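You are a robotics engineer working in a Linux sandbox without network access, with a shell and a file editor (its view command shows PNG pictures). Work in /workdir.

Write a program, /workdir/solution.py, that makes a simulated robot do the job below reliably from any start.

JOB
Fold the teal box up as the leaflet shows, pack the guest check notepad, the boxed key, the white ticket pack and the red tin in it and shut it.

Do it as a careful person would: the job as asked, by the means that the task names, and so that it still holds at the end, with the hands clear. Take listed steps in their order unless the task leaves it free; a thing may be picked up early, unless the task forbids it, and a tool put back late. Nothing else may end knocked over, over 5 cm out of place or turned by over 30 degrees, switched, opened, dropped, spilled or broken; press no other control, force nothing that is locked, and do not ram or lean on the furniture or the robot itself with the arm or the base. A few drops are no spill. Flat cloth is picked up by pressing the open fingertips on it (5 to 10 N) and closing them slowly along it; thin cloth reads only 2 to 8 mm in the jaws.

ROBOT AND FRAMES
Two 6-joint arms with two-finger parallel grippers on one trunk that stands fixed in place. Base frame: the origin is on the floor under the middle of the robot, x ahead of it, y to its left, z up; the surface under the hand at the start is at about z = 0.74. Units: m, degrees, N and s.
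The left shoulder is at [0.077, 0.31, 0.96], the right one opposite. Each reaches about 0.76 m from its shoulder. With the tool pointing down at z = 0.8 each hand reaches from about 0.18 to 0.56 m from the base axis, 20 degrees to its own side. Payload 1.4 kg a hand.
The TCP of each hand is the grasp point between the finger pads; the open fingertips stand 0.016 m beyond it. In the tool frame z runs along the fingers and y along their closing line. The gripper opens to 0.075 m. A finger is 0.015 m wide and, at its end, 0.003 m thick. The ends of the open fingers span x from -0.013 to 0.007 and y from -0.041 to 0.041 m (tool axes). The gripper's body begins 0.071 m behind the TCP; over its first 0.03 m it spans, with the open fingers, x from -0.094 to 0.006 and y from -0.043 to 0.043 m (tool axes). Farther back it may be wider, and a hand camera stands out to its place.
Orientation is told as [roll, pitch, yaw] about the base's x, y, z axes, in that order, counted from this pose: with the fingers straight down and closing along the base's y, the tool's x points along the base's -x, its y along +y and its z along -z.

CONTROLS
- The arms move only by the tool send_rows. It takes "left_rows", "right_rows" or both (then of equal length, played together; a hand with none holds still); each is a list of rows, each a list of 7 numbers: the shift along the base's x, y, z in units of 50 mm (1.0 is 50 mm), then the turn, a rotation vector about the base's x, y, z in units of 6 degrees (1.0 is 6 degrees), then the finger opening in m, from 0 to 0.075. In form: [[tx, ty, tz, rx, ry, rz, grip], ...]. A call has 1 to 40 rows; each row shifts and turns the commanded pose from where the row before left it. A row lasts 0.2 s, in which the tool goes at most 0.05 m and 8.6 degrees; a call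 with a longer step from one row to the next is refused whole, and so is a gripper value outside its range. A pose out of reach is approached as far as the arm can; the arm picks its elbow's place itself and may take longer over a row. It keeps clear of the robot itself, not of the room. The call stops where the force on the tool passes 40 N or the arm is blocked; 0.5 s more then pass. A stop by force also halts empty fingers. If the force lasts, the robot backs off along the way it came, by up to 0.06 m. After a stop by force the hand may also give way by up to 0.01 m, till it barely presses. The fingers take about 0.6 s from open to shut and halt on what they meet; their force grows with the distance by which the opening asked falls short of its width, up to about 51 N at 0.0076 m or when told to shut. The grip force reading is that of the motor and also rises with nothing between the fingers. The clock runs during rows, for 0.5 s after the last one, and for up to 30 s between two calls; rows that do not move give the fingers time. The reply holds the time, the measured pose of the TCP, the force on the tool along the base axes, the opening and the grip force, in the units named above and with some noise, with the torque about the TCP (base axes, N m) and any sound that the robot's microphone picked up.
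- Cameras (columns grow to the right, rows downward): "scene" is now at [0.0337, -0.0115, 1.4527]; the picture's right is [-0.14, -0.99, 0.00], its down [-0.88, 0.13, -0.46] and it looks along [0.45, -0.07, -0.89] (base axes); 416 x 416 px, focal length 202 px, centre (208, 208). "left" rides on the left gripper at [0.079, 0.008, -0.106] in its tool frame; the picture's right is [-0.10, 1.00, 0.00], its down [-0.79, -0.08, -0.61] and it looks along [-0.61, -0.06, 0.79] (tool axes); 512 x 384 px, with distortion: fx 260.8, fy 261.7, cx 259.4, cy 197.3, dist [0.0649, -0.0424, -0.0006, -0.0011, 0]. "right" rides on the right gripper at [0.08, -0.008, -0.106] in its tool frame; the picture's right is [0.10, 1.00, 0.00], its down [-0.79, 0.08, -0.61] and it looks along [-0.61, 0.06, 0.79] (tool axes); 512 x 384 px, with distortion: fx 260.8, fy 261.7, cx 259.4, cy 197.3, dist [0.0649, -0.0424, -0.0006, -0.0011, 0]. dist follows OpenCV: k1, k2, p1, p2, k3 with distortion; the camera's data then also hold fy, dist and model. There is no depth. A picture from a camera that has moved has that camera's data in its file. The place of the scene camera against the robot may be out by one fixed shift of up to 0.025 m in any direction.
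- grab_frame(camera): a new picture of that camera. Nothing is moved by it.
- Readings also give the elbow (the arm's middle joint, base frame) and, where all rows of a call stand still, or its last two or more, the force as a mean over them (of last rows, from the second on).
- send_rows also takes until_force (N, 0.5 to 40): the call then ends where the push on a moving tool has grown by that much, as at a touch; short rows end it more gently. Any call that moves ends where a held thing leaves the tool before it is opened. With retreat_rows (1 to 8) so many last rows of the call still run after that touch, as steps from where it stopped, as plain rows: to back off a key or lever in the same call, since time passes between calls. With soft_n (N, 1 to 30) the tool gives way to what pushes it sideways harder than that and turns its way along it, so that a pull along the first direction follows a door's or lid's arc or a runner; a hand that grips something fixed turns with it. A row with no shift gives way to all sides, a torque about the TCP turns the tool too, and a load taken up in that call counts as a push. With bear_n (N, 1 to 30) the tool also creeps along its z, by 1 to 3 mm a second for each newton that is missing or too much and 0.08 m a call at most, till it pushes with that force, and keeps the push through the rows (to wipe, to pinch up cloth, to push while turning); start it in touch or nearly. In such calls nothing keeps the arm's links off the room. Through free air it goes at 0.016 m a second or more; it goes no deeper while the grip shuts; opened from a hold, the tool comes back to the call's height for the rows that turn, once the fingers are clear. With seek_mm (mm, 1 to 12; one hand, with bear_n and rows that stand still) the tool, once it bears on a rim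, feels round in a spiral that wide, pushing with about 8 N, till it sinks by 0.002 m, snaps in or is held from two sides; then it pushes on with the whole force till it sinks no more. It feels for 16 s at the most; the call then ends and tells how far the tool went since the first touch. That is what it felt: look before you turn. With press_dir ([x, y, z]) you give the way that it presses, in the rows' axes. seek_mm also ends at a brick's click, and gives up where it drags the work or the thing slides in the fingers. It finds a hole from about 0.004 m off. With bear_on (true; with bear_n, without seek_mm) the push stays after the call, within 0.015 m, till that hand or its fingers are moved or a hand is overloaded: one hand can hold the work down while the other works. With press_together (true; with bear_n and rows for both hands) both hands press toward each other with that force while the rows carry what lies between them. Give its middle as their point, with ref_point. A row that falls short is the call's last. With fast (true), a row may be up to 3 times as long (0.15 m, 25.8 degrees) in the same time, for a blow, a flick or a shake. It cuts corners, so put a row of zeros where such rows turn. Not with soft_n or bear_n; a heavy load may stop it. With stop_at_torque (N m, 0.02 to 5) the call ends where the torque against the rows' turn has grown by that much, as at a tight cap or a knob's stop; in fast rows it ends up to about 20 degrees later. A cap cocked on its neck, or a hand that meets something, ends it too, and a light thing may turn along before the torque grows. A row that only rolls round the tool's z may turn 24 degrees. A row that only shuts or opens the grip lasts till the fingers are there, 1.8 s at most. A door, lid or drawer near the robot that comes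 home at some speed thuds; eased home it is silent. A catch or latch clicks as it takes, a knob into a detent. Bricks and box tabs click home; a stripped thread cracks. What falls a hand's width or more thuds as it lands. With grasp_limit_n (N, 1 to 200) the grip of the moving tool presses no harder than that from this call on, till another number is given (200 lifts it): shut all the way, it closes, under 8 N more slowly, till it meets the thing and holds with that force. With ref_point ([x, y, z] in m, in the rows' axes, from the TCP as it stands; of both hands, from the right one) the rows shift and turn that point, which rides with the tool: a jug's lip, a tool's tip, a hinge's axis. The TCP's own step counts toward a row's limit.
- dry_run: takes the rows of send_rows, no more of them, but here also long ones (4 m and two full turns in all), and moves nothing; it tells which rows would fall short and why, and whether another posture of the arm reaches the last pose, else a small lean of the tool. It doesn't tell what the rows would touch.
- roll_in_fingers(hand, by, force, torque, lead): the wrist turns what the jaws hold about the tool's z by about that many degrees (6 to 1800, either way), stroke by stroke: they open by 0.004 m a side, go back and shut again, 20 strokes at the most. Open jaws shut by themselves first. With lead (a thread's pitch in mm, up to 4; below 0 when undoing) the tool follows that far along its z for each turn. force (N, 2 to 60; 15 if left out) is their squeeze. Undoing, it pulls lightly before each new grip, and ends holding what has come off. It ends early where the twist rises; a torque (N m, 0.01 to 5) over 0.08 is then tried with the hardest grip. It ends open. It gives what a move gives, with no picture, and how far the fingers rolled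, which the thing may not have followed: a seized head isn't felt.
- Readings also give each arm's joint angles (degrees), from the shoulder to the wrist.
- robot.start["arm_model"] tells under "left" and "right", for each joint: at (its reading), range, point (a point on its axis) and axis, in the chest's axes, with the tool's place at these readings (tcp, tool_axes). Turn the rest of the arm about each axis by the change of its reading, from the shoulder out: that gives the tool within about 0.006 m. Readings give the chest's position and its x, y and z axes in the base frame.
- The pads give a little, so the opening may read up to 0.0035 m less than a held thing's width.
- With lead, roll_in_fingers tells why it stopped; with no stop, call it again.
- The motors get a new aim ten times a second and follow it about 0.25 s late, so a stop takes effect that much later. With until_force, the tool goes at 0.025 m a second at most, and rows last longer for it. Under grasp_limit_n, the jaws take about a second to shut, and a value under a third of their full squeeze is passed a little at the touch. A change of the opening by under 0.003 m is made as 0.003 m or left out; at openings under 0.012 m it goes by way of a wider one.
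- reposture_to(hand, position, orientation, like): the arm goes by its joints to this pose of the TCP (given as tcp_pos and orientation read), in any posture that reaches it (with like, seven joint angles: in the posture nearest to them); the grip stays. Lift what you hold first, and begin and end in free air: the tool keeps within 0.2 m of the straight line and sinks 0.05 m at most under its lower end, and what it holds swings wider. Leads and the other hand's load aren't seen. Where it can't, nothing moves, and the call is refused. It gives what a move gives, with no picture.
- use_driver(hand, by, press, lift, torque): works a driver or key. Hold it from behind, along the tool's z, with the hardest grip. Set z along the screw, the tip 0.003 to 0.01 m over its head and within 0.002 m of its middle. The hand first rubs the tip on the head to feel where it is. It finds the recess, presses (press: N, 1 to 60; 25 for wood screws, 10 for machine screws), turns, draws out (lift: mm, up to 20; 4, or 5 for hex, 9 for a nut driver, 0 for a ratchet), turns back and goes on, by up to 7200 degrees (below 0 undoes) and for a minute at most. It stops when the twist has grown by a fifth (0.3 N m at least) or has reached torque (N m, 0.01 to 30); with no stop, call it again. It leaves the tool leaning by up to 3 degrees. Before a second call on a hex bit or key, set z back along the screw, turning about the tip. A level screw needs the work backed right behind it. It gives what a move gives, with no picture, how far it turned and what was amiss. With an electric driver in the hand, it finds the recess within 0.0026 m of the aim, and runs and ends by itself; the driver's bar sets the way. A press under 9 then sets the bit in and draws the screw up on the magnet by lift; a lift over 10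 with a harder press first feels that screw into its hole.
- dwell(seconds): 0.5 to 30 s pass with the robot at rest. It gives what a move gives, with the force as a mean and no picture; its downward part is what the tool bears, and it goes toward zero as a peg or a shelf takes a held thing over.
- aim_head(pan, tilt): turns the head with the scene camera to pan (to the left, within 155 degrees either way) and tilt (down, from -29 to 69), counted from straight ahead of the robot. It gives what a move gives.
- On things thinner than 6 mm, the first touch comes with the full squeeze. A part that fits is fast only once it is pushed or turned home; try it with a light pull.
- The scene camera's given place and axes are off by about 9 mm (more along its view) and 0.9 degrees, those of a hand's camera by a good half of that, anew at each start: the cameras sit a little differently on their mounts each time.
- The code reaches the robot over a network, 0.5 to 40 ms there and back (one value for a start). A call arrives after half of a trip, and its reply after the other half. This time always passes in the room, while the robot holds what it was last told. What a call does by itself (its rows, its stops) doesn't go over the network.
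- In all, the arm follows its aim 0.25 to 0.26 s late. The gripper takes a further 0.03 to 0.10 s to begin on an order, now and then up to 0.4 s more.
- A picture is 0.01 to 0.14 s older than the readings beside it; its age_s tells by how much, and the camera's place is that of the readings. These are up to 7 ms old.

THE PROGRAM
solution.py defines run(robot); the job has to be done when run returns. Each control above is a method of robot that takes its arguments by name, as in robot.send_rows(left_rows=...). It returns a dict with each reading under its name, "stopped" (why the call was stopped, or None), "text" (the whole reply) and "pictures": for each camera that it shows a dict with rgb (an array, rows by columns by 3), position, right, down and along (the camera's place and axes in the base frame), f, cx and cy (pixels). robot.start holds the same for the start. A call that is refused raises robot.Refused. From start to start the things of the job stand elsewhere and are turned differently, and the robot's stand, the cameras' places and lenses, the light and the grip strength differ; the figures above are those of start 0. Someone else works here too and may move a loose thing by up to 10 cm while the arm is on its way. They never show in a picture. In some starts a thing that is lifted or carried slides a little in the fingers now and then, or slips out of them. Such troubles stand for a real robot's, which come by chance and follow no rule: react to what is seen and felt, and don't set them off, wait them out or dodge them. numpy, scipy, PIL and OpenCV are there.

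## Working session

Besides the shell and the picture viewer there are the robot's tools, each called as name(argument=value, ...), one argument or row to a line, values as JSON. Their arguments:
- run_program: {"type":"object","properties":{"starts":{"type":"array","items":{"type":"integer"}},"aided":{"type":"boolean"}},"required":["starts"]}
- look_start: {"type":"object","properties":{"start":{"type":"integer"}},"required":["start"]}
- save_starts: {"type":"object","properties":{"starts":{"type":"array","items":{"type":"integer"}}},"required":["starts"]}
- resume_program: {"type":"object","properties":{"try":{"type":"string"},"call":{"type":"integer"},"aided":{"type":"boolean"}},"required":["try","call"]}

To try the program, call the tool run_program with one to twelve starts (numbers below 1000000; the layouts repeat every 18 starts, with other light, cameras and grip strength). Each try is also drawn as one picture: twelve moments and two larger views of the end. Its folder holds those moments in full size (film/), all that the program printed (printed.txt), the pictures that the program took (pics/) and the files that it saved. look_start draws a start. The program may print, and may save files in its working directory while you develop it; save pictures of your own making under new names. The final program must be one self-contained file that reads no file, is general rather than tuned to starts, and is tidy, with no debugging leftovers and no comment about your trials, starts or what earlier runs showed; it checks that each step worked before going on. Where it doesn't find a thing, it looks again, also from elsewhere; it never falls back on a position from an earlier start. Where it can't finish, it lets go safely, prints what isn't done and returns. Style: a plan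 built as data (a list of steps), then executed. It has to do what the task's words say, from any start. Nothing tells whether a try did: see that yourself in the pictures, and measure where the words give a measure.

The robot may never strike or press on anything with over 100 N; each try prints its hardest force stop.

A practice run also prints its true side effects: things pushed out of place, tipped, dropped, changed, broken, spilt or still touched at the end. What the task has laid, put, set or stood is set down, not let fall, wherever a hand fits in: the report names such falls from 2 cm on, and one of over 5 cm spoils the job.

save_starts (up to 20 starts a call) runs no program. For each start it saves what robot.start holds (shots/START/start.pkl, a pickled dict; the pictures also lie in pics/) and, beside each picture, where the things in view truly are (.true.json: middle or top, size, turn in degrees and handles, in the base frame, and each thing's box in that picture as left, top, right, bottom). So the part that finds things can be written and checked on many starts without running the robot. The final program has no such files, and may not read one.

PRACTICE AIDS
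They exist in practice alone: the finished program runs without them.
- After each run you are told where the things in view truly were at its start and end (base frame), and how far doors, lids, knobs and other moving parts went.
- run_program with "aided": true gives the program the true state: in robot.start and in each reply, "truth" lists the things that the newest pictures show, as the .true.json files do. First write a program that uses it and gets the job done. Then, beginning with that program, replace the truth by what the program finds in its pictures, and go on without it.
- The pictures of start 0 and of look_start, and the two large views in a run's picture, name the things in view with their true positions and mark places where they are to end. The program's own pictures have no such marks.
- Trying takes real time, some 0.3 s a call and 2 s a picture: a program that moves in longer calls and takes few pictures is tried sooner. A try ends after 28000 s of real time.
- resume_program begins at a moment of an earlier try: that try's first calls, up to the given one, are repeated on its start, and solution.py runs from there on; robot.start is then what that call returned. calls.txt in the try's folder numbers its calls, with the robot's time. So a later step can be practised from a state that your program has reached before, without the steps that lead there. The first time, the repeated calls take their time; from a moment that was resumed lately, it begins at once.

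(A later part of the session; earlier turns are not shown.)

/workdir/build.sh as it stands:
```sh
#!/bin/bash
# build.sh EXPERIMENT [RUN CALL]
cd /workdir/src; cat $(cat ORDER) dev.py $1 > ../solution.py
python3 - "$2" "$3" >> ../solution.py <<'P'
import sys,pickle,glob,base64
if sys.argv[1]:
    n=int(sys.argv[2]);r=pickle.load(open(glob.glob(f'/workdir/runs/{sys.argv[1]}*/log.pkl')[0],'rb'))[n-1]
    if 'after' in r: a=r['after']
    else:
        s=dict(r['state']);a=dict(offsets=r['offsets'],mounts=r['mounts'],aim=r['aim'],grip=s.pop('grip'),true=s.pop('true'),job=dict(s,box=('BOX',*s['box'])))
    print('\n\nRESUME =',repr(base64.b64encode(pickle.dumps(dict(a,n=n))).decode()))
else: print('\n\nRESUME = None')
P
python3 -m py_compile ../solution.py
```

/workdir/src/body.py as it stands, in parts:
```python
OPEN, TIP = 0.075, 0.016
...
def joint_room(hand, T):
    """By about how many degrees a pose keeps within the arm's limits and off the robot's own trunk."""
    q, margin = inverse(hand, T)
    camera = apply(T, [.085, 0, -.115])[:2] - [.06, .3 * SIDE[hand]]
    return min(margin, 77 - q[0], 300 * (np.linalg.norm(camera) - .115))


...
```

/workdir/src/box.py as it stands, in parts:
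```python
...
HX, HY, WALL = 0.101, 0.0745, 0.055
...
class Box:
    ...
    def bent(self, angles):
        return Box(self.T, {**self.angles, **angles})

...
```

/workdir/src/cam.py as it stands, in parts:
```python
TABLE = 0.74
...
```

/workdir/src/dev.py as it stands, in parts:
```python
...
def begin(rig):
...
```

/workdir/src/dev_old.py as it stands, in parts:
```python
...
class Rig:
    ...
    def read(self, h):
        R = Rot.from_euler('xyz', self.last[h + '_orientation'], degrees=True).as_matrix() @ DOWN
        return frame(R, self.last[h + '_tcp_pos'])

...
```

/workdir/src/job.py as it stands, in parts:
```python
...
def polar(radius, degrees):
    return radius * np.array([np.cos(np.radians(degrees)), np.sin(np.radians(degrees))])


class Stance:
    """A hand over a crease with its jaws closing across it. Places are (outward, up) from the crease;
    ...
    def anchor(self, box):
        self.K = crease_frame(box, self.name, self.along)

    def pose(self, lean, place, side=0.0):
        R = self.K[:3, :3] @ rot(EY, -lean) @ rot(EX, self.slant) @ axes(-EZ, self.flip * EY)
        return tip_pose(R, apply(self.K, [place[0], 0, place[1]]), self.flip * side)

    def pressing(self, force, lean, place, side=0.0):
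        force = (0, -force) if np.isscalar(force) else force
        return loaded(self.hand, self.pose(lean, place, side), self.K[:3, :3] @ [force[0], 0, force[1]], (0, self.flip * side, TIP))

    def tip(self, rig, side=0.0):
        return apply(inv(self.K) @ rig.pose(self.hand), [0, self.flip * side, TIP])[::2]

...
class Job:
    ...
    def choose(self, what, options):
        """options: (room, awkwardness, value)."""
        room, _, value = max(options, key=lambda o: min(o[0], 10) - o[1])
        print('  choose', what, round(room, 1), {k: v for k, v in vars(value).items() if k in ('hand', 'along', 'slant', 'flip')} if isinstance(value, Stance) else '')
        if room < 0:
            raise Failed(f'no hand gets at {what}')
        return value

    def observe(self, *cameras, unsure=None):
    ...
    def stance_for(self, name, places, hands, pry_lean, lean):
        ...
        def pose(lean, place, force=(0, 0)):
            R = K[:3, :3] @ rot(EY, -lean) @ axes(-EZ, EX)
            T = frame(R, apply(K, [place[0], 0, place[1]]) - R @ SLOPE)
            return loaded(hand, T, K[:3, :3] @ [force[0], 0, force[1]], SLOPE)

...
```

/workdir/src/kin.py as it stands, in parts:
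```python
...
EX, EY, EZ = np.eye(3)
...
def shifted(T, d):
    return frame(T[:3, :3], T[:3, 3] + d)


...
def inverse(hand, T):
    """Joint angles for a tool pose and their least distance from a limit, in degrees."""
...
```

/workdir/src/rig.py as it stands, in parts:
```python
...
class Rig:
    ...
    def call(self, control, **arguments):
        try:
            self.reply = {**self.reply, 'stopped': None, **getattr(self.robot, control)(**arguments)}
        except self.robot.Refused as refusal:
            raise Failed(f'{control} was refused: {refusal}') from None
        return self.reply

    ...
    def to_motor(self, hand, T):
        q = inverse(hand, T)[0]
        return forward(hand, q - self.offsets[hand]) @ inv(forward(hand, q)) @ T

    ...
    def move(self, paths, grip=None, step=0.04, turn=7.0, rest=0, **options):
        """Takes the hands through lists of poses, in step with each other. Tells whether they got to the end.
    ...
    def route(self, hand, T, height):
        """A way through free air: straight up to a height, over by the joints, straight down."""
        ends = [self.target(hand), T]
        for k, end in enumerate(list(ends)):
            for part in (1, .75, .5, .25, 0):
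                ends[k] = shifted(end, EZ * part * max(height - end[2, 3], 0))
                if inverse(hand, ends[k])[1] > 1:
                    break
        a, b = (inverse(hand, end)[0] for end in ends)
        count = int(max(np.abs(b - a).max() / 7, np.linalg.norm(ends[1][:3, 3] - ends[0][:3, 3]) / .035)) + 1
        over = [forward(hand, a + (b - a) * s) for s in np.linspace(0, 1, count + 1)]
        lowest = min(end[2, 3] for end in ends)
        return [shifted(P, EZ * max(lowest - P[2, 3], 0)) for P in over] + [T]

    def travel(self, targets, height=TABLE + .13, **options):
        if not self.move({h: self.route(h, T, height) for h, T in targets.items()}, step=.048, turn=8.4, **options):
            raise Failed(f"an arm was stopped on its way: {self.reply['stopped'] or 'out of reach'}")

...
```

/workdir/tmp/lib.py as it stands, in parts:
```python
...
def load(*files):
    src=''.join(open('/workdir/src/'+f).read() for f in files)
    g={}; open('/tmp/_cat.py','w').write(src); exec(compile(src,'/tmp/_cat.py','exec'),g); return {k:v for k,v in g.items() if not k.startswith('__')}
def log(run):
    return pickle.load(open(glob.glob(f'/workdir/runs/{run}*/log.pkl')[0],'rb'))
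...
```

```bash
cd /workdir && cat src/fit.py src/calib.py; cat tmp/show.py tmp/lib.py; ls runs; ls runs/029*/
```

```text
def _rim():
    """Points along the outlines of the panels: panel, place, outward normal, and whether it is a crease."""
    rows = []
    for k, (name, (_, _, _, outline)) in enumerate(PANELS.items()):
        for a, b in zip(outline, np.roll(outline, -1, 0)):
            count = int(np.linalg.norm(b - a) / .005)
            normal = unit([b[1] - a[1], a[0] - b[0]])
            normal *= np.sign(np.dot(a - outline.mean(0), normal))
            for p in a + np.outer((np.arange(count) + .5) / max(count, 1), b - a):
                beyond = [n for n in NAMES if depth_inside(PANELS[n][3], p + normal * .0005) > 0]
                if not beyond or beyond[0] == PANELS[name][0]:
                    rows.append((k, [*p, 0], [*normal, 0], bool(beyond)))
    return [np.array(column) for column in zip(*rows)]


RIM_PANEL, RIM_POINT, RIM_NORMAL, RIM_CREASE = _rim()
RIM_MOVED = np.array([[n in carried_by(name) for n in NAMES[1:]] for name in NAMES])[RIM_PANEL]


def rim_in_view(view, box):
    """The rim points that the picture should show: number, place, pixel, outward direction in the picture."""
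    F = np.array([box.frames[n] for n in NAMES])[RIM_PANEL]
    eye, up = view.T[:3, 3], F[:, :3, 2]
    face = np.sign(((eye - F[:, :3, 3]) * up).sum(1))[:, None]
    P = np.einsum('nij,nj->ni', F[:, :3, :3], RIM_POINT) + F[:, :3, 3] + up * (1 + face) * CARD / 2
    N = np.einsum('nij,nj->ni', F[:, :3, :3], RIM_NORMAL)
    uv = view.project(P)
    level = np.array([0] + [abs(box.angles[n]) < 12 for n in NAMES[1:]], bool)[RIM_PANEL]
    k = np.flatnonzero((sample(view.free, uv[None])[0] > 0) & (~RIM_CREASE | (level & (face[:, 0] > 0))))
    k = k[~box.hides(eye, P[k])]
    P, N, up, face, uv = P[k], N[k], up[k], face[k], uv[k]
    along = view.project(P + .001 * np.cross(N, up)) - uv
    out = np.column_stack([-along[:, 1], along[:, 0]]) / (np.linalg.norm(along, axis=1)[:, None] + 1e-9)
    cut_shows = ((eye - P) * N).sum(1)[:, None] > 0
    out *= np.sign(((view.project(P + .001 * (N - .5 * cut_shows * face * up)) - uv) * out).sum(1))[:, None]
    return k, P, uv, out


def profiles(image, uv, out, steps):
    """The picture along short lines across an edge, averaged a little along it."""
    S = uv[:, None] + out[:, None] * steps[:, None]
    along = np.column_stack([-out[:, 1], out[:, 0]])[:, None]
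    return np.mean([sample(image, S + k * along).astype(np.float32) for k in (-1.2, 0, 1.2)], 0)


def peaks(response, steps, reach):
    """For each line the offset of its best peak near the middle, and the peak's height."""
    inner = response[:, 1:-1]
    is_peak = (inner >= response[:, :-2]) & (inner >= response[:, 2:]) & (abs(steps[1:-1]) <= reach)
    j = (np.minimum(inner, 4) * is_peak * np.exp(-(steps[1:-1] / reach) ** 2)).argmax(1) + 1
    n = np.arange(len(j))
    a, b, c = response[n, j - 1], response[n, j], response[n, j + 1]
    return steps[j] + .5 * np.clip(.5 * (a - c) / (a - 2 * b + c - 1e-9), -.5, .5), b * is_peak[n, j - 1]


def rim_offsets(view, k, uv, out, reach):
    """By how many pixels the picture's edges lie outside the model's, and which were found."""
    steps = np.arange(-reach - 4, reach + 4.1, .5)
    teal, light, free = (profiles(image, uv, out, steps) for image in (view.teal, view.light, view.free))
    cut = -ndimage.gaussian_filter1d(teal, 2, order=1) / .012 * (ndimage.maximum_filter1d(teal, 11) > .22)
    crease = ndimage.gaussian_filter1d(light, 2.5, order=2) / .0012 * (ndimage.minimum_filter1d(teal, 13) > .15)
    response = np.where(RIM_CREASE[k, None], crease * (reach <= 5), cut) * (ndimage.minimum_filter1d(free, 7) > .9)
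    offset, height = peaks(response, steps, reach)
    return offset, height > 1


def twist(x):
    return frame(Rot.from_rotvec(x[3:6]).as_matrix(), x[:3])


def untwist(T):
    return np.r_[T[:3, 3], Rot.from_matrix(T[:3, :3]).as_rotvec()]


def rim_slopes(view, box, k, P, uv, out):
    """How the rim points move across their edges with the box's pose and with each crease."""
    G = np.stack([((view.project(P + 1e-4 * e) - uv) * out).sum(1) / 1e-4 for e in np.eye(3)], 1)
    R = box.T[:3, :3]
    bends = [(np.cross(box.frames[n][:3, :3] @ PANELS[n][2], P - apply(box.frames[n], PANELS[n][1])) * G).sum(1) for n in NAMES[1:]]
    return np.hstack([G @ R, np.cross(P - box.T[:3, 3], G) @ R, np.column_stack(bends) * RIM_MOVED[k]])


def fit_box(views, start, pose_sigma, angle_sigma, reaches):
    """Draws the model onto the edges in the pictures. Gives it, the share of its rim that was met, and the information."""
    sigma = np.r_[pose_sigma[:3], np.radians(pose_sigma[3:]), np.radians([angle_sigma.get(n, .01) for n in NAMES[1:]])]
    x, box, share, info = np.zeros(len(sigma)), start, 0.0, np.zeros((len(sigma),) * 2)
    for reach in reaches:
        slopes, offsets, expected = [], [], 0
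        for view in views:
            k, P, uv, out = rim_in_view(view, box)
            if len(k) > 3:
                offset, found = rim_offsets(view, k, uv, out, reach)
                slopes.append(rim_slopes(view, box, k, P, uv, out)[found])
                offsets.append(offset[found])
                expected += np.sum(~RIM_CREASE[k] | found)
        if not slopes:
            return start, 0.0, 0 * info
        J, r, step = np.vstack(slopes), np.concatenate(offsets), 0 * x
        for scale in np.maximum(reach * np.array([.5, .3, .2, .15]), .5):
            weight = 1 / (scale ** 2 + (r - J @ step) ** 2) ** 2 * scale ** 2 / 4
            info = J.T @ (J * weight[:, None])
            step = np.linalg.solve(info + np.diag(sigma ** -2), J.T @ (weight * r) - x / sigma ** 2)
        x += step
        box = Box(start.T @ twist(x), {n: start.angles[n] + d for n, d in zip(NAMES[1:], np.degrees(x[6:]))})
        share = np.sum(abs(r - J @ step) < 1.2) / max(expected, 40)
    return box, share, info


def place_by_outline(view, box, turns, span, cell=0.004):
    """Lays the box's outline over the teal patch in the picture, as both fall on the table."""
    n, m = int((span + .42) / cell), int(.42 / cell)
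    middle, eye = np.array([*box.T[:2, 3], TABLE + CARD]), view.T[:3, 3]
    steps = np.arange(-n, n + 1) * cell
    uv = view.project(grid(frame(None, middle), steps, steps))
    votes = np.clip((sample(view.teal, uv) - .2) * 10, -1, 1) * sample(view.free, uv)
    best = (-np.inf, box)
    for turn in turns:
        turned = box.at(about(EZ, middle, turn) @ box.T)
        shape = np.zeros((2 * m + 1,) * 2, np.uint8)
        for name in NAMES:
            P = turned.corners(name) - eye
            P = eye + P * (middle[2] - eye[2]) / np.minimum(P[:, 2:], -.02) - middle
            cv2.fillConvexPoly(shape, np.round((P[:, 1::-1] / cell + m) * 8).astype(np.int32), 1, shift=3)
        match = cv2.matchTemplate(votes.astype(np.float32), shape.astype(np.float32), cv2.TM_CCORR)
        i, j = np.unravel_index(match.argmax(), match.shape)
        score = match[i, j] * cell ** 2
        if score > best[0]:
            best = (score, box.at(shifted(turned.T, np.array([i + m - n, j + m - n, 0]) * cell)))
    return best[1], best[0]


# Leans of the hand (outward, sideways, about itself) from which it looks at the flat box to learn its own errors.
SURVEY = {'right': [(0, 0, 0), (-22, 0, -85), (10, 35, -30), (-25, -30, 25), (28, -20, 70), (0, 10, 100), (-12, -40, -50)],
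          'left': [(0, 0, 0), (-15, 10, 60), (25, 30, 20), (5, -30, -25), (35, -10, -45), (10, 0, -85), (-10, 20, -20)]}


def leaning(hand, point, outward, sideways, spin):
    """Tool axes for a hand near a point, counted from the plane of its arm."""
    pan = np.degrees(np.arctan2(point[1] - .3 * SIDE[hand], point[0] - .06))
    return rot(EZ, pan) @ rot(EY, -outward) @ rot(EX, sideways) @ rot(EZ, spin) @ DOWN


def survey_pose(hand, box, lean, lens):
    """A pose with that lean from which the hand's camera sees much of the box's outline, widely spread."""
    rim = apply(box.T, RIM_POINT[~RIM_CREASE])
    mount = inv(lens.tool) @ lens.told
    options = []
    for point in block(np.arange(.24, .56, .04), np.arange(-.5, .25, .05), (TABLE + .13, TABLE + .19)):
        T = frame(leaning(hand, point, *lean), point)
        if joint_room(hand, T) > 8 and apply(T, HAND_CORNERS)[:, 0].max() < rim[:, 0].max():
            P = apply(inv(T @ mount), rim)
            uv = lens.pixels(P)
            seen = sample(lens.free, uv[None])[0] > 0
            if seen.sum() > 30:
                options.append((np.sum(seen / np.linalg.norm(P, axis=1)) * np.linalg.det(np.cov(uv[seen].T)) ** .5, T))
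    return max(options, key=lambda option: option[0])[1] if options else None


def finger_ends(hand):
    """The points of the open fingers that the hand's camera sees as their ends."""
    return block((.0035,), np.array([-1, 1]) * (OPEN / 2 + .0021) - .001 * SIDE[hand], (.014,))


def finger_pixels(views):
    """The ends of what stays dark in all of a hand's pictures."""
    view, pixels = views[0], []
    light = np.percentile([v.smooth[..., 1] for v in views], 60, axis=0)
    for u, v in np.round(view.pixels(apply(inv(view.told) @ view.tool, finger_ends(view.camera)))).astype(int):
        patch = cv2.resize(light[v - 35:v + 35, u - 30:u + 30], None, fx=4, fy=4, interpolation=cv2.INTER_CUBIC)
        labels, _ = ndimage.label(patch < np.mean(np.percentile(patch, (3, 60))))
        rows, columns = np.nonzero(labels == np.bincount(labels[-1], minlength=2)[1:].argmax() + 1)
        end = rows < rows.min() + 20
        pixels.append([u - 30 + (columns[end].mean() - 1.5) / 4, v - 35 + (rows[end].mean() - 1.5) / 4])
    return np.array(pixels)


def sighting(view, box, turns, span):
    """The flat box as one picture has it: its pose in the camera's axes and a weight, or None."""
    rough, _ = place_by_outline(view, box, turns, span)
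    reaches = (6, 4, 3, 3, 2, 2) if view.camera == 'scene' else (20, 14, 10, 7, 5, 4, 3, 3)
    found, share, info = fit_box([view], rough, (.03, .03, .03, 4, 4, 5), {}, reaches)
    if share < .55:
        return None
    unexplained = np.diag(np.r_[[.001] * 3, [.0035] * 3] ** 2)
    spread = np.linalg.inv(info[:6, :6] + np.eye(6)) + unexplained
    return view, inv(view.T) @ found.T, np.linalg.cholesky(np.linalg.inv(spread)).T


def solve_calibration(rig, sightings, fingers, box):
    """Sets the joint offsets and camera mounts that make all sightings agree, and gives the box's place."""
    sigma = np.r_[[1.2, 1.2, 1.2, 3, 3, 3] * 2, [.005, .005, .007, .007, .007, .007] * 2,
                  [.02, .02, .02, .012, .012, .012], .2, .2, 30, .002]
    start = frame(rot(EZ, yaw_of(box.T)), [*box.T[:2, 3], TABLE])

    def adopt(u):
        p = u * sigma
        rig.offsets = {'left': p[:6], 'right': p[6:12]}
        rig.mounts = {'left': twist(p[12:18]), 'right': twist(p[18:24]), 'scene': twist(p[24:30])}
        return start @ frame(rot(EZ, p[32]), [p[30], p[31], p[33]])

    def misfit(u):
        T = adopt(u)
        errors = [W @ untwist(inv(rig.camera_pose(view) @ seen) @ T) for view, seen, W in sightings]
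        errors += [(view.pixels(apply(inv(view.told @ rig.mounts[view.camera]) @ view.tool, finger_ends(view.camera))) - uv).ravel()
                   for view, uv in fingers]
        return np.concatenate([e / (1 + e @ e / 40) ** .25 for e in errors] + [u])

    return box.at(adopt(least_squares(misfit, np.zeros(len(sigma)), ftol=1e-4).x))


def calibrate(rig):
    """Finds the flat box and uses it as the target that shows the errors of the arms and cameras."""
    rig.travel({h: rig.park_pose(h) for h in HANDS}, grip=dict.fromkeys(HANDS, OPEN))
    rig.call('aim_head', pan=-10, tilt=60)
    first = sighting(rig.look('scene'), Box(frame(None, [.42, -.15, TABLE])), range(0, 360, 4), .35)
    if first is None:
        raise Failed('the flat box was not found')
    sightings, fingers = [first], []
    box = Box(first[0].T @ first[1])
    for hand in ('right', 'left'):
        views = [rig.look(hand)]
        for lean in SURVEY[hand]:
            T = survey_pose(hand, box, lean, views[0])
            if T is not None:
                rig.travel({hand: T}, rest=2)
                views.append(rig.look(hand))
                seen = sighting(views[-1], box, range(-12, 13, 3), .06)
                if seen is not None:
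                    sightings.append(seen)
                    box = solve_calibration(rig, sightings, fingers, box)
        fingers.append((views[0], finger_pixels(views)))
        rig.park(hand)
    return solve_calibration(rig, sightings, fingers, box)
import sys; sys.path.insert(0,'tmp')
from lib import *
import cv2,numpy as np
L=log(sys.argv[1]); sc=float(sys.argv[2]); ims=[]
for a in sys.argv[3:]:
    r=L[int(a)-1]; im=np.ascontiguousarray(list(r['pictures'].values())[0]['rgb'])
    im=cv2.resize(im,None,fx=sc,fy=sc,interpolation=cv2.INTER_AREA if sc<1 else cv2.INTER_CUBIC); cv2.putText(im,a,(3,14),0,.5,(255,0,255),2); ims.append(im)
sheet(ims,min(len(ims),max(1,int(1560//(512*sc)))))
import sys,pickle,glob,os
CORE=open('/workdir/src/ORDER').read().split()
def load(*files):
    src=''.join(open('/workdir/src/'+f).read() for f in files)
    g={}; open('/tmp/_cat.py','w').write(src); exec(compile(src,'/tmp/_cat.py','exec'),g); return {k:v for k,v in g.items() if not k.startswith('__')}
def log(run):
    return pickle.load(open(glob.glob(f'/workdir/runs/{run}*/log.pkl')[0],'rb'))
def replay(G,r,cal=None):
    """a Rig standing at a log record"""
    class R:
        start=r;Refused=KeyError
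        def grab_frame(s,camera): return r
    rig=G['Rig'](R());c=cal or r
    rig.offsets=dict(c['offsets']);rig.mounts=dict(c['mounts'])
    return rig
def view_of(G,r,cal=None):
    return replay(G,r,cal).look(r['args']['camera'])
TN = {'front': 'front wall', 'top': 'wall top', 'inner': 'inner wall', 'back': 'back wall', 'lid': 'lid', 'flap': 'lid flap'}
for _n, _w in (('-', 'left'), ('+', 'right')):
    TN.update({'side' + _n: _w + ' side', 'wing' + _n: _w + ' lid wing', 'front ear' + _n: _w + ' front ear', 'back ear' + _n: _w + ' back ear'})
def tbox(G,r):
    T=r['true'];b=T['teal box']
    return G['Box'](G['frame'](G['rot'](G['EZ'],b['yaw']),[*b['centre'][:2],.74]),{n:T.get('teal box '+t,{}).get('now',0.) for n,t in TN.items()})
def draw(G,v,box,sc=1.0,label=''):
    import cv2,numpy as np
    im=cv2.resize(v.rgb,None,fx=sc,fy=sc,interpolation=cv2.INTER_CUBIC)
    k,P,uv,out=G['rim_in_view'](v,box)
    if len(k):
        o,f=G['rim_offsets'](v,k,uv,out,3)
        for p,a,b in zip(uv,o,f): cv2.circle(im,tuple(int(x) for x in((p+.5)*sc-.5)*4),int(4*max(sc*.7,1)),(255,255,0) if b and abs(a)<1.2 else (255,0,0),-1,shift=2)
    cv2.putText(im,label,(3,14),0,.5,(255,0,255),2)
    return im
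def sheet(ims,cols,out='/workdir/tmp/a.png'):
    import cv2,numpy as np
    H=max(i.shape[0] for i in ims);W=max(i.shape[1] for i in ims)
    ims=[cv2.copyMakeBorder(i,0,H-i.shape[0],0,W-i.shape[1],0) for i in ims]
    while len(ims)%cols: ims.append(ims[0]*0)
    cv2.imwrite(out,np.vstack([np.hstack(ims[i:i+cols]) for i in range(0,len(ims),cols)])[...,::-1])
002_start1
003_start0
004_start15
005_start15
006_start15
007_start15
008_start15
009_start15
010_start15
011_start15
012_start0
012_start5
012_start8
012_start9
013_start5
014_start0
015_start0
016_start0
017_start0
018_start0
019_start0
020_start0
021_start0
022_start0
023_start0
024_start0
025_start0
026_start0
027_start0
028_start0
029_start0
calls.txt
film
film.png
log.pkl
pics
printed.txt
solution.py
```

View /workdir/start0/pics/000_scene.png

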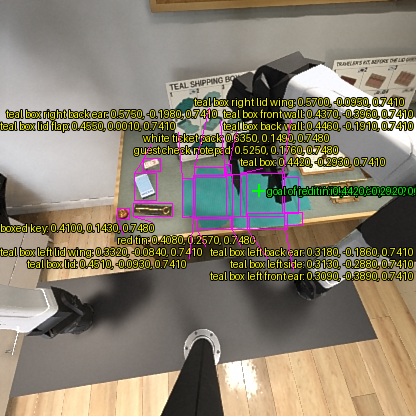

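```bash
cd /workdir && cat runs/029*/printed.txt | tail -40; cat runs/028*/printed.txt | tail -20; ls runs/029*/film; python3 - <<'P'
import json,glob
f=sorted(glob.glob('/workdir/shots/0/**/*.true.json',recursive=True))
print(f)
d=json.load(open([x for x in f if 'scene' in x][0]))
for t in (d if isinstance(d,list) else d.get('things',d)):
    print(t)
P
```

```text
   214 behind [49.  6. 48.] [1. 0. 1.] {'front': 51, 'top': 18, 'inner': 86, 'side-': 88, 'side+': 88} [0.417, -0.284, 0.741]
   216 up [ 1.  5. 59.] [3. 1. 2.] {'front': 90, 'top': 18, 'inner': 86, 'side-': 88, 'side+': 88} [0.417, -0.284, 0.741]
   218 0 5 [-0.  5. 58.] [5. 1. 4.] {'front': 90, 'top': 21, 'inner': 86, 'side-': 88, 'side+': 88} [0.417, -0.284, 0.741]
   220 10 10 [-1.  4. 58.] [7. 0. 8.] {'front': 91, 'top': 26, 'inner': 86, 'side-': 87, 'side+': 88} [0.417, -0.284, 0.741]
   222 20 15 [-2.  4. 58.] [ 8. -1. 13.] {'front': 91, 'top': 30, 'inner': 81, 'side-': 87, 'side+': 87} [0.417, -0.284, 0.741]
   224 30 20 [-1.  4. 59.] [ 5.  1. 15.] {'front': 91, 'top': 30, 'inner': 81, 'side-': 87, 'side+': 87} [0.417, -0.283, 0.741]
   226 38 24 [-1.  4. 59.] [ 3. -1. 15.] {'front': 91, 'top': 30, 'inner': 81, 'side-': 87, 'side+': 87} [0.417, -0.283, 0.741]
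   229 off [ 19.   4. 112.] [-0.  1. -2.] {'front': 52, 'top': 18, 'inner': 81, 'side-': 87, 'side+': 87} [0.417, -0.283, 0.741]
  choose roll 24.3 {'hand': 'right', 'along': -0.01, 'slant': 0, 'flip': -1}
   #232 front behind [-30  35  45  34] lean -1.4 gap 75.0 0.1 F [1 1 1] 0.0  [0.417, -0.283]
   #234 front up [-63  92  -3  47] lean -37.0 gap 75.0 0.3 F [ 1 -1  0] -0.1 front:90 front ear-:90 [0.417, -0.283]
   #236 front rolled 160 [-34  69   3  42] lean -36.4 gap 46.2 0.8 F [-1 -3  1] -0.1 front:84 [0.417, -0.283]
   #238 front rolled 180 [-41  56   2  39] lean -20.7 gap 46.2 0.8 F [ 2  0 -1] -0.0 front:85 inner:85 [0.417, -0.283]
   #240 front rolled 200 [-43  41   0  38] lean -3.0 gap 43.1 0.1 F [1 1 1] 0.0 front:88 top:20 inner:98 [0.417, -0.283]
   #242 front rolled 220 [-36  27  -1  25] lean -1.7 gap 35.3 0.8 F [0 0 2] -0.0 front:89 top:24 inner:113 [0.417, -0.283]
   #244 front rolled 235 [-31  17  -1  16] lean -1.4 gap 30.4 0.2 F [1 1 2] -0.0 front:90 top:25 inner:123 [0.417, -0.283]
   #246 front rolled 250 [-21  14   0  14] lean -1.4 gap 20.8 1.4 F [ 1 -1  4] -0.1 front:90 top:32 inner:128 front ear-:90 [0.417, -0.283]
   #248 front rolled 260 [-12  14   0  13] lean -1.0 gap 11.5 3.7 F [ 0 -1  3] -0.1 front:90 top:45 inner:127 front ear-:90 [0.417, -0.283]
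   #250 front rolled 270 [-5 13  0 13] lean -0.6 gap 5.3 50.9 F [ 0 -2  2] -0.2 front:90 top:53 inner:127 front ear-:90 [0.417, -0.283]
  see #254 [ 0.419 -0.285] 0.6 share 0.63 err [0 1 0 0] front:90/52 top:91/23 inner:91/86
  choose roll 23.9 {'hand': 'right', 'along': -0.01, 'slant': 0, 'flip': -1}
   #190 front behind [-22  30  53  28] lean -1.7 gap 75.0 0.1 F [0 0 1] 0.0  [0.417, -0.284]
   #192 front up [-61  91  -1  47] lean -36.5 gap 75.0 0.0 F [ 2 -1  1] -0.1 front:89 [0.417, -0.284]
   #194 front rolled 160 [-34  72   3  44] lean -37.1 gap 46.2 0.1 F [ 0 -1  1] -0.0 front:84 [0.417, -0.284]
   #196 front rolled 180 [-41  57   2  40] lean -21.1 gap 45.9 0.6 F [2 1 0] -0.0 front:85 top:3 inner:99 [0.417, -0.284]
   #198 front rolled 200 [-43  42   0  39] lean -3.5 gap 43.1 0.8 F [2 4 0] 0.0 front:89 top:4 inner:112 [0.417, -0.284]
   #200 front rolled 220 [-39  32  -1  30] lean -2.4 gap 38.1 0.2 F [ 0 -1  4] 0.0 front:90 top:8 inner:120 [0.417, -0.284]
   #202 front rolled 235 [-31  26   0  25] lean -2.0 gap 30.4 1.0 F [0 0 4] -0.0 front:90 top:19 inner:122 side-:86 [0.417, -0.284]
   #204 front rolled 250 [-21  24   0  23] lean -1.4 gap 21.7 5.9 F [ 2 -1  7] -0.1 front:90 top:30 inner:124 side-:87 side+:87 [0.417, -0.284]
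  ! 205 ['roll_front', 'main', 'run'] stopped in row 2 (right hand): the held thing left the tool; the commanded pose is now the []
   #206 front rolled 260 [-11  16   1  16] lean -1.1 gap 11.5 2.3 F [0 0 0] -0.0 front:90 top:44 inner:127 side-:88 front ear-:90 side+:88 [0.417, -0.284]
   #208 front rolled 270 [-8 16 -3 15] lean -0.9 gap 5.3 51.3 F [0 1 5] -0.1 front:90 top:52 inner:127 side-:88 front ear-:90 side+:88 [0.417, -0.281]
   #210 front opened [-25  12  11  12] lean -1.2 gap 35.3 0.9 F [0 0 1] 0.0 front:89 top:31 inner:114 side-:88 side+:88 [0.415, -0.294]
  sound 211 heard: thud
  see #213 [ 0.415 -0.302] -0.3 share 0.6 err [-1  1  0  0] front:90/51 top:91/22 inner:91/86 side-:87/88 side+:90/89
00_378s.png
01_378s.png
02_397s.png
03_397s.png
04_397s.png
05_419s.png
06_419s.png
07_439s.png
08_439s.png
09_439s.png
10_439s.png
11_439s.png
['/workdir/shots/0/pics/000_left.true.json', '/workdir/shots/0/pics/000_right.true.json', '/workdir/shots/0/pics/000_scene.true.json']
{'name': 'teal box', 'centre': [0.442, -0.293, 0.741], 'size': [0.202, 0.149, 0.002], 'yaw': -3.0, 'tilt': 0, 'foot_top_z': [0.74, 0.742], 'box': [240, 173, 284, 216]}
{'name': 'guest check notepad', 'centre': [0.525, 0.176, 0.748], 'size': [0.054, 0.108, 0.016], 'yaw': 109.0, 'tilt': 0, 'foot_top_z': [0.74, 0.756], 'box': [134, 173, 156, 200]}
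{'name': 'teal box inside', 'top': [0.442, -0.292, 0.742], 'size': [0.176, 0.116], 'yaw': -3.0}
{'name': 'boxed key', 'centre': [0.41, 0.143, 0.748], 'size': [0.146, 0.038, 0.016], 'yaw': -101.0, 'tilt': 0, 'foot_top_z': [0.74, 0.756], 'box': [133, 203, 172, 216]}
{'name': 'white ticket pack', 'centre': [0.635, 0.149, 0.748], 'size': [0.032, 0.064, 0.016], 'yaw': 20.0, 'tilt': 0, 'foot_top_z': [0.74, 0.756], 'box': [143, 158, 160, 171]}
{'name': 'red tin', 'centre': [0.408, 0.257, 0.748], 'size': [0.04, 0.04, 0.016], 'yaw': 173.0, 'tilt': 0, 'foot_top_z': [0.74, 0.756], 'box': [117, 208, 129, 219]}
{'name': 'teal box left back ear', 'centre': [0.318, -0.186, 0.741], 'handles': [[0.33, -0.164, 0.741]], 'moves': 'turns', 'axis': [1.0, -0.05, 0.0], 'pivot': [0.316, -0.215, 0.741], 'now': 0.0, 'shut_open': [90.0, 0.0], 'box': [232, 216, 249, 229]}
{'name': 'teal box left lid wing', 'centre': [0.332, -0.084, 0.741], 'handles': [[0.314, -0.069, 0.741]], 'moves': 'turns', 'axis': [0.05, 1.0, 0.0], 'pivot': [0.354, -0.088, 0.741], 'now': 0.0, 'shut_open': [90.0, 0.0], 'box': [197, 216, 231, 229]}
{'name': 'teal box left side', 'centre': [0.313, -0.288, 0.741], 'moves': 'turns', 'axis': [0.05, 1.0, 0.0], 'pivot': [0.341, -0.289, 0.741], 'now': 0.0, 'shut_open': [90.0, 0.0], 'box': [247, 213, 287, 229]}
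{'name': 'teal box back wall', 'centre': [0.446, -0.191, 0.741], 'moves': 'turns', 'axis': [1.0, -0.05, 0.0], 'pivot': [0.445, -0.219, 0.741], 'now': -0.0, 'shut_open': [90.0, 0.0], 'box': [226, 174, 246, 216]}
{'name': 'teal box lid', 'centre': [0.451, -0.093, 0.741], 'moves': 'turns', 'axis': [1.0, -0.05, 0.0], 'pivot': [0.448, -0.164, 0.741], 'now': 0.0, 'shut_open': [90.0, 0.0], 'box': [193, 175, 232, 218]}
{'name': 'teal box left front ear', 'centre': [0.309, -0.389, 0.741], 'handles': [[0.319, -0.412, 0.741]], 'moves': 'turns', 'axis': [-1.0, 0.05, 0.0], 'pivot': [0.31, -0.36, 0.741], 'now': -0.0, 'shut_open': [90.0, 0.0], 'box': [284, 212, 302, 225]}
{'name': 'teal box lid flap', 'centre': [0.455, 0.001, 0.741], 'handles': [[0.456, 0.018, 0.741]], 'moves': 'turns', 'axis': [1.0, -0.05, 0.0], 'pivot': [0.454, -0.022, 0.741], 'now': -0.0, 'shut_open': [90.0, 0.0], 'box': [182, 178, 195, 217]}
{'name': 'teal box front wall', 'centre': [0.437, -0.396, 0.741], 'moves': 'turns', 'axis': [-1.0, 0.05, 0.0], 'pivot': [0.438, -0.368, 0.741], 'now': -0.0, 'shut_open': [90.0, 0.0], 'box': [282, 177, 298, 213]}
{'name': 'teal box right back ear', 'centre': [0.575, -0.198, 0.741], 'handles': [[0.571, -0.175, 0.741]], 'moves': 'turns', 'axis': [1.0, -0.05, 0.0], 'pivot': [0.574, -0.227, 0.741], 'now': 0.0, 'shut_open': [90.0, 0.0], 'box': [224, 164, 231, 174]}
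{'name': 'teal box right lid wing', 'centre': [0.57, -0.095, 0.741], 'handles': [[0.589, -0.082, 0.741]], 'moves': 'turns', 'axis': [-0.05, -1.0, 0.0], 'pivot': [0.548, -0.097, 0.741], 'now': 0.0, 'shut_open': [90.0, 0.0], 'box': [194, 167, 225, 177]}
```

View /workdir/runs/029_start0/film.png

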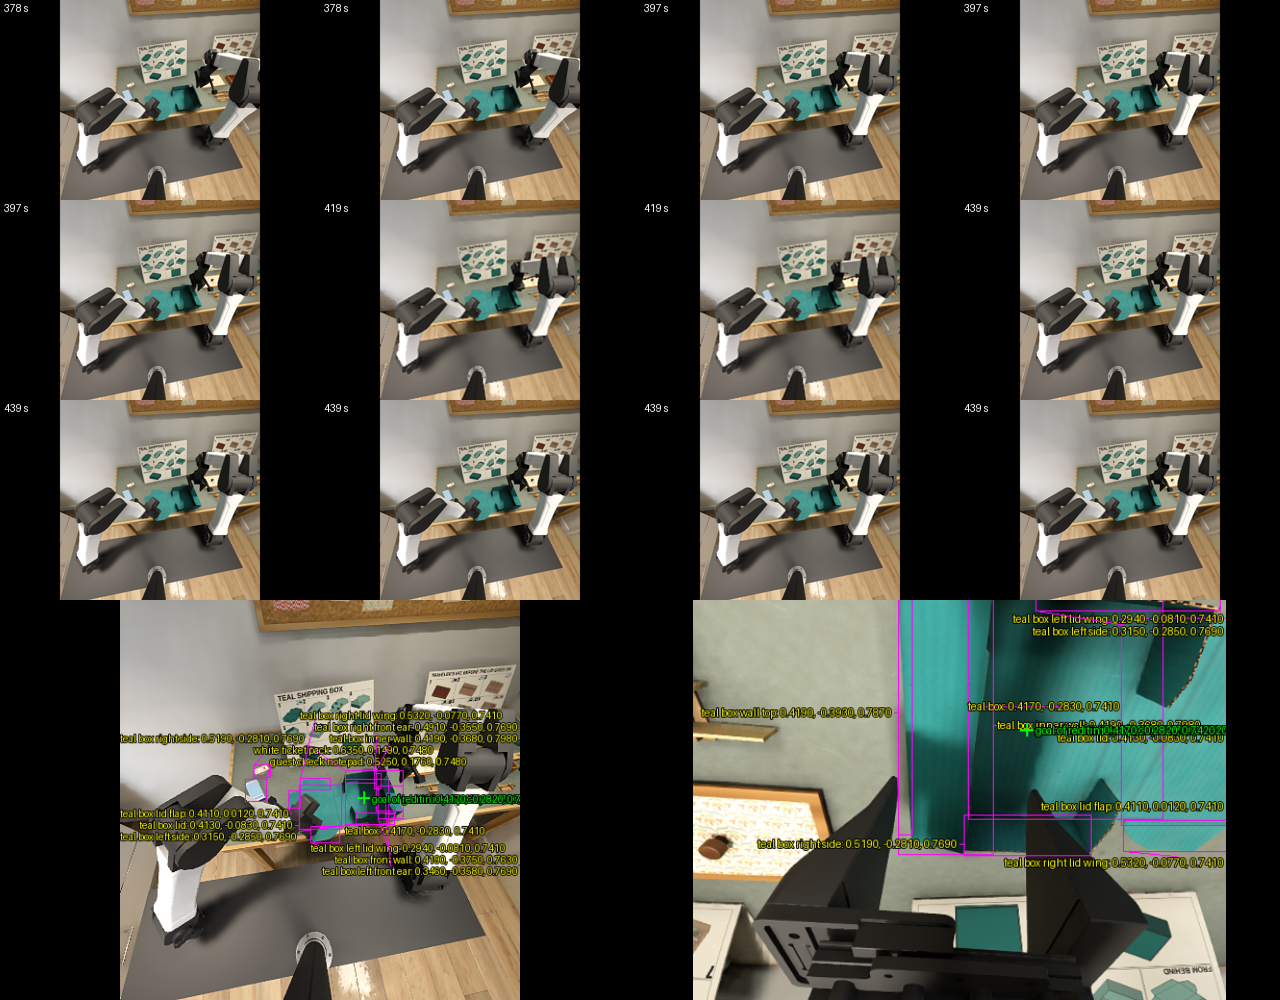

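```bash
cd /workdir && python3 - <<'P'
import sys; sys.path.insert(0,'tmp')
from lib import *
L=log('027')
for i in range(160,190):
    r=L[i]; print(i+1, r['control'], r.get('stack',[])[1:4], {k:v for k,v in r.get('args',{}).items() if 'rows' not in k})
P
grep -n "#1[67]\|#18" runs/027*/printed.txt
```

```text
161 send_rows ['fold_ear', 'main', 'run'] {}
162 grab_frame ['observe', '_obs', 'fold_ear'] {'camera': 'right'}
163 send_rows ['travel', 'lift_edge', 'take_panel'] {}
164 grab_frame ['observe', '_obs', 'lift_edge'] {'camera': 'right'}
165 grab_frame ['observe', '_obs', 'lift_edge'] {'camera': 'scene'}
166 send_rows ['climb', 'take_panel', 'raise_front'] {}
167 grab_frame ['climb', 'take_panel', 'raise_front'] {'camera': 'right'}
168 send_rows ['climb', 'take_panel', 'raise_front'] {'grasp_limit_n': 200}
169 send_rows ['climb', 'take_panel', 'raise_front'] {}
170 send_rows ['climb', 'take_panel', 'raise_front'] {'grasp_limit_n': 45}
171 send_rows ['climb', 'take_panel', 'raise_front'] {'grasp_limit_n': 200}
172 grab_frame ['climb', 'take_panel', 'raise_front'] {'camera': 'right'}
173 send_rows ['bend', 'raise_front', 'main'] {}
174 dwell ['raise_front', 'main', 'run'] {'seconds': 8}
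175 grab_frame ['bend', 'raise_front', 'main'] {'camera': 'right'}
176 send_rows ['bend', 'raise_front', 'main'] {}
177 send_rows ['raise_front', 'main', 'run'] {}
178 grab_frame ['raise_front', 'main', 'run'] {'camera': 'right'}
179 send_rows ['raise_front', 'main', 'run'] {'grasp_limit_n': 200}
180 send_rows ['raise_front', 'main', 'run'] {}
181 dwell ['main', 'run', '<module>'] {'seconds': 6}
182 grab_frame ['raise_front', 'main', 'run'] {'camera': 'right'}
183 send_rows ['raise_front', 'main', 'run'] {}
184 send_rows ['raise_front', 'main', 'run'] {}
185 send_rows ['raise_front', 'main', 'run'] {}
186 grab_frame ['observe', '_obs', 'raise_front'] {'camera': 'right'}
187 grab_frame ['observe', '_obs', 'raise_front'] {'camera': 'scene'}
188 send_rows ['travel', 'roll_front', 'main'] {}
189 send_rows ['roll_front', 'main', 'run'] {}
190 grab_frame ['roll_front', 'main', 'run'] {'camera': 'right'}
28:  see #162 [ 0.419 -0.286] 0.1 share 0.81 err [ 2  1  0 -1] front ear-:81/81
30:  see #165 [ 0.418 -0.286] 0.5 share 0.76 err [1 1 0 0] inner:9/12 side+:91/88
31:   #167 inner back [-8  3 66  0] lean -1.9 gap 74.7 0.1 F [-2  1  7] -0.3  [0.415, -0.284]
32:   #169 inner climbed [ 1 45  2 45] lean -1.9 gap 0.9 51.2 F [ 0  0 10] 0.0
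33:   #172 inner shut [ 1 45  2 45] lean -2.0 gap 0.9 51.6 F [ 0 -1 10] 0.1 top:5 inner:82 [0.416, -0.284]
34:   #175 inner held r=0.045 [-42  16 -36  20] lean 36.1 gap 7.1 8.1 F [ 1 -2  5] -0.2 top:6 inner:143 [0.416, -0.284]
35:   #178 inner upright [-14  33  16  32] lean -1.2 gap 30.1 0.0 F [0 0 0] 0.0 inner:85 [0.416, -0.284]
36:   #182 front raised [-18  77 -17  78] lean 53.8 gap 1.2 51.0 F [2 0 4] -0.1 front:78 inner:66 side-:83 front ear-:88 side+:85 front ear+:88 [0.417, -0.283]
37:  see #187 [ 0.419 -0.285] 0.7 share 0.57 err [0 2 0 0] front:49/43 inner:81/83 side-:89/83 front ear-:83/88 side+:88/85 front ear+:84/88
```

```bash
cd /workdir && cat > src/e9.py <<'P'


def raise2(job):
    rig = job.rig
    s = job.stance_for('inner', (0, -.015, .015, -.034, .034), ['right'], 22, 36)
    hand = s.hand
    x, radius = s.tip(rig)
    print('radius', x, radius)
    s.name = 'front'
    s.anchor(job.box)
    way = [(5, 92), (15, 100), (30, 112), (45, 124), (60, 134), (75, 141), (88, 145)]
    path = [s.pressing(polar(-3, f) + polar(f / 70, f + 90), w - 90, polar(WALL + .0044, f) + polar(radius, w)) for f, w in way]
    rig.move({hand: path}, rest=2)
    rig.call('dwell', seconds=4)
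    job.trace(s, 'raised')
    rig.move({hand: [s.pose(w - 90, polar(WALL + .0044, f) + polar(radius, w)) for f, w in ((70, 122), (50, 100))]})
    rig.move({}, grip={hand: .025}, rest=1)
    rig.move({hand: [s.pose(10, polar(WALL + .0044, 50) + polar(.075, 100)), s.pose(0, (.03, .15))]}, rest=2)
    job.box = job.box.bent({'front': 48, 'inner': 50})
    job.observe(hand, 'scene', unsure={'front': 10, 'inner': 10})


def roll2(job, hand):
    rig, self = job.rig, job
    s = self.choose('roll', [(min(joint_room(hand, s.pose(lean, (0, .05))) for lean in (0, -35)), 0, s)
                             for flip in (1, -1) for s in [Stance(self.box, 'front', hand, .01 * flip, 0, flip)]])
    A = self.box.angles
    f0, w0 = A['front'], A['front'] + A['top'] + A['inner']
    gap = .045

    def pushing(f, w, clear):
        return s.pose(-35, polar(WALL + .0044, f) + polar(.030, w) + polar(clear, w - 90), -gap / 2)

    rig.travel({hand: shifted(pushing(f0, w0, .018), .04 * EZ)}, grip={hand: gap}, height=TABLE + .15)
    rig.move({hand: [pushing(f0, w0, .018)]}, step=.025)
    self.trace(s, 'behind')
    rig.move({hand: [pushing(f0 + k * (88 - f0), w0 + k * (148 - w0), .004) for k in np.linspace(0, 1, 5)]}, step=.012, rest=1)
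    self.trace(s, 'up')
    hinge = np.array([-.002, WALL + .003])
    for angle, radius, force in ((160, .033, 1), (180, .036, 2), (200, .039, 3), (220, .042, 5), (235, .044, 6), (250, .045, 6), (260, .046, 5), (270, .047, 4)):
        inner = hinge + polar(radius, angle) + polar(.002, angle - 90)
        outer = np.array([.0015, min(.046, inner[1])])
        gap = np.linalg.norm(inner - outer)
        lean = -np.degrees(np.arcsin((inner[1] - outer[1]) / gap))
        rig.move({hand: [s.pressing((-1, -force), lean, (inner + outer) / 2)]}, grip={hand: gap if angle < 270 else 0}, step=.01, rest=1, grasp_limit_n=200)
        self.trace(s, f'rolled {angle}')
    for limit, force in ((14, 20), (14, 28), (8, 20)):
        rig.move({hand: [s.pose(0, (-.002, .016))]}, grip={hand: .016}, rest=1)
        rig.move({}, grip={hand: 0}, grasp_limit_n=limit, rest=2)
        self.trace(s, f'light {limit}')
        rig.move({hand: [s.pressing(force, 0, (-.002, .010))]}, step=.01, rest=2)
        self.trace(s, f'drag {force}')
    rig.move({hand: [s.pose(0, (-.002, .02))]}, grip={hand: .02})
    rig.move({hand: [s.pose(0, (-.002, z)) for z in (.03, .045, .06, .12)]}, grip={hand: OPEN}, step=.02, rest=2)
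    self.box = self.box.bent({'front': 90, 'top': 90, 'inner': 90})
    self.observe(hand, 'scene')


def main(rig):
    job = begin(rig)
    raise2(job)
    roll2(job, 'right')
P
./build.sh e9.py 027 172
```

```text
(no output)
```

resume_program(
  try="027_start0",
  call=172,
  aided=true,
)

```text
start 0: the program ran to its end; ended at 363 s after 9 calls; force stops 0; side effects: order box lid is still touched; picture: runs/030_start0/film.png
truly, at the start (base frame, m): teal box middle [0.442, -0.293, 0.741], turned -3.0 degrees; guest check notepad middle [0.525, 0.176, 0.748], turned 109.0 degrees; teal box inside top [0.442, -0.292, 0.742], turned -3.0 degrees; boxed key middle [0.41, 0.143, 0.748], turned -101.0 degrees; white ticket pack middle [0.635, 0.149, 0.748], turned 20.0 degrees; red tin middle [0.408, 0.257, 0.748], turned 173.0 degrees; teal box left back ear middle [0.318, -0.186, 0.741], turned to 0.0 degrees (shut 90.0, open 0.0); teal box left lid wing middle [0.332, -0.084, 0.741], turned to 0.0 degrees (shut 90.0, open 0.0); teal box left side middle [0.313, -0.288, 0.741], turned to 0.0 degrees (shut 90.0, open 0.0); teal box back wall middle [0.446, -0.191, 0.741], turned to -0.0 degrees (shut 90.0, open 0.0); teal box lid middle [0.451, -0.093, 0.741], turned to 0.0 degrees (shut 90.0, open 0.0); teal box left front ear middle [0.309, -0.389, 0.741], turned to -0.0 degrees (shut 90.0, open 0.0); teal box lid flap middle [0.455, 0.001, 0.741], turned to -0.0 degrees (shut 90.0, open 0.0); teal box front wall middle [0.437, -0.396, 0.741], turned to -0.0 degrees (shut 90.0, open 0.0); teal box right back ear middle [0.575, -0.198, 0.741], turned to 0.0 degrees (shut 90.0, open 0.0); teal box right lid wing middle [0.57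, -0.095, 0.741], turned to 0.0 degrees (shut 90.0, open 0.0)
truly, at the end (base frame, m): teal box middle [0.416, -0.284, 0.741], turned 1.0 degrees; guest check notepad middle [0.525, 0.176, 0.748], turned 109.0 degrees; teal box inside top [0.416, -0.282, 0.742], turned 1.0 degrees; boxed key middle [0.41, 0.143, 0.748], turned -101.0 degrees; white ticket pack middle [0.635, 0.149, 0.748], turned 20.0 degrees; red tin middle [0.408, 0.257, 0.748], turned 173.0 degrees; teal box lid flap middle [0.411, 0.011, 0.741], turned to 1.2 degrees (shut 90.0, open 0.0); teal box inner wall middle [0.418, -0.403, 0.808], turned to 45.0 degrees (shut 90.0, open 0.0); teal box lid middle [0.413, -0.083, 0.741], turned to -0.0 degrees (shut 90.0, open 0.0); teal box wall top middle [0.418, -0.401, 0.78], turned to 1.5 degrees (shut 90.0, open 0.0); teal box left lid wing middle [0.294, -0.081, 0.741], turned to 0.3 degrees (shut 90.0, open 0.0); teal box front wall middle [0.418, -0.379, 0.76], turned to 42.3 degrees (shut 90.0, open 0.0); teal box left front ear middle [0.343, -0.358, 0.771], turned to 87.8 degrees (shut 90.0, open 0.0); teal box right front ear middle [0.492, -0.356, 0.771], turned to 88.1 degrees (shut 90.0, open 0.0); teal box right lid wing middle [0.532, -0.077, 0.741], turned to 0.1 degrees (shut 90.0, open 0.0); teal box back wall middle [0.415, -0.181, 0.741], turned to -0.0 degrees (shut 90.0, open 0.0)
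truly, parts that move: teal box left back ear turns from 90 (shut) to 0 (open) degrees: 0 at the start, -4.2 to 149.8 on the way, 83.4 at the end; teal box left lid wing turns from 90 (shut) to 0 (open) degrees: 0 at the start, 0 to 0.4 on the way, 0.3 at the end; teal box left side turns from 90 (shut) to 0 (open) degrees: 0 at the start, 0 to 90.1 on the way, 83.4 at the end; teal box back wall turns from 90 (shut) to 0 (open) degrees: -0 at the start, -3.7 to 0.3 on the way, -0 at the end; teal box lid turns from 90 (shut) to 0 (open) degrees: 0 at the start, 0 to 2 on the way, -0 at the end; teal box left front ear turns from 90 (shut) to 0 (open) degrees: -0 at the start, -4.9 to 148.1 on the way, 87.8 at the end; teal box lid flap turns from 90 (shut) to 0 (open) degrees: -0 at the start, -0 to 1.3 on the way, 1.2 at the end; teal box front wall turns from 90 (shut) to 0 (open) degrees: -0 at the start, -0.3 to 78.7 on the way, 42.3 at the end
  choose inner 10.8 {'hand': 'right', 'along': 0, 'slant': 15, 'flip': -1}
radius 0.001316488811650861 0.04495974239906075
   #175 front raised [-30  84 -30  85] lean 54.2 gap 0.9 50.7 F [ 2 -1  3] -0.2 front:79 top:6 inner:62 side-:83 front ear-:88 side+:85 front ear+:88 [0.417, -0.284]
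  see #180 [ 0.419 -0.285] 0.7 share 0.65 err [1 1 0 0] front:41/42 inner:53/45 side-:90/83 front ear-:83/88 side+:89/85 front ear+:86/88
  choose roll 23.7 {'hand': 'right', 'along': -0.01, 'slant': 0, 'flip': -1}
  ! 181 ['travel', 'roll2', 'main']  ['right hand out of reach, approached as far as the arm can: row 8 (row 8: joint 4 at its end (1 is at the shoulder); short by 0.003 m and 2.0 degrees)']
Traceback (most recent call last):
  File "solution.py", line 1155, in roll2
    rig.travel({hand: shifted(pushing(f0, w0, .018), .04 * EZ)}, grip={hand: gap}, height=TABLE + .15)
    ~~~~~~~~~~^^^^^^^^^^^^^^^^^^^^^^^^^^^^^^^^^^^^^^^^^^^^^^^^^^^^^^^^^^^^^^^^^^^^^^^^^^^^^^^^^^^^^^^^
  File "solution.py", line 551, in travel
    raise Failed(f"an arm was stopped on its way: {self.reply['stopped'] or 'out of reach'}")
<run_path>.Failed: an arm was stopped on its way: out of reach
```

```bash
cd /workdir && python3 - <<'P'
import re
p='src/rig.py'; s=open(p).read()
s=s.replace("if inverse(hand, ends[k])[1] > 1:","if inverse(hand, self.to_motor(hand, ends[k]))[1] > 3:")
open(p,'w').write(s)
p='src/e9.py'; s=open(p).read()
s=s.replace("    raise2(job)\n","").replace("shifted(pushing(f0, w0, .018), .04 * EZ)}, grip={hand: gap}, height=TABLE + .15)","shifted(pushing(f0, w0, .018), .02 * EZ)}, grip={hand: gap}, height=TABLE + .13)")
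open(p,'w').write(s)
P
./build.sh e9.py 030 180
```

```text
(no output)
```

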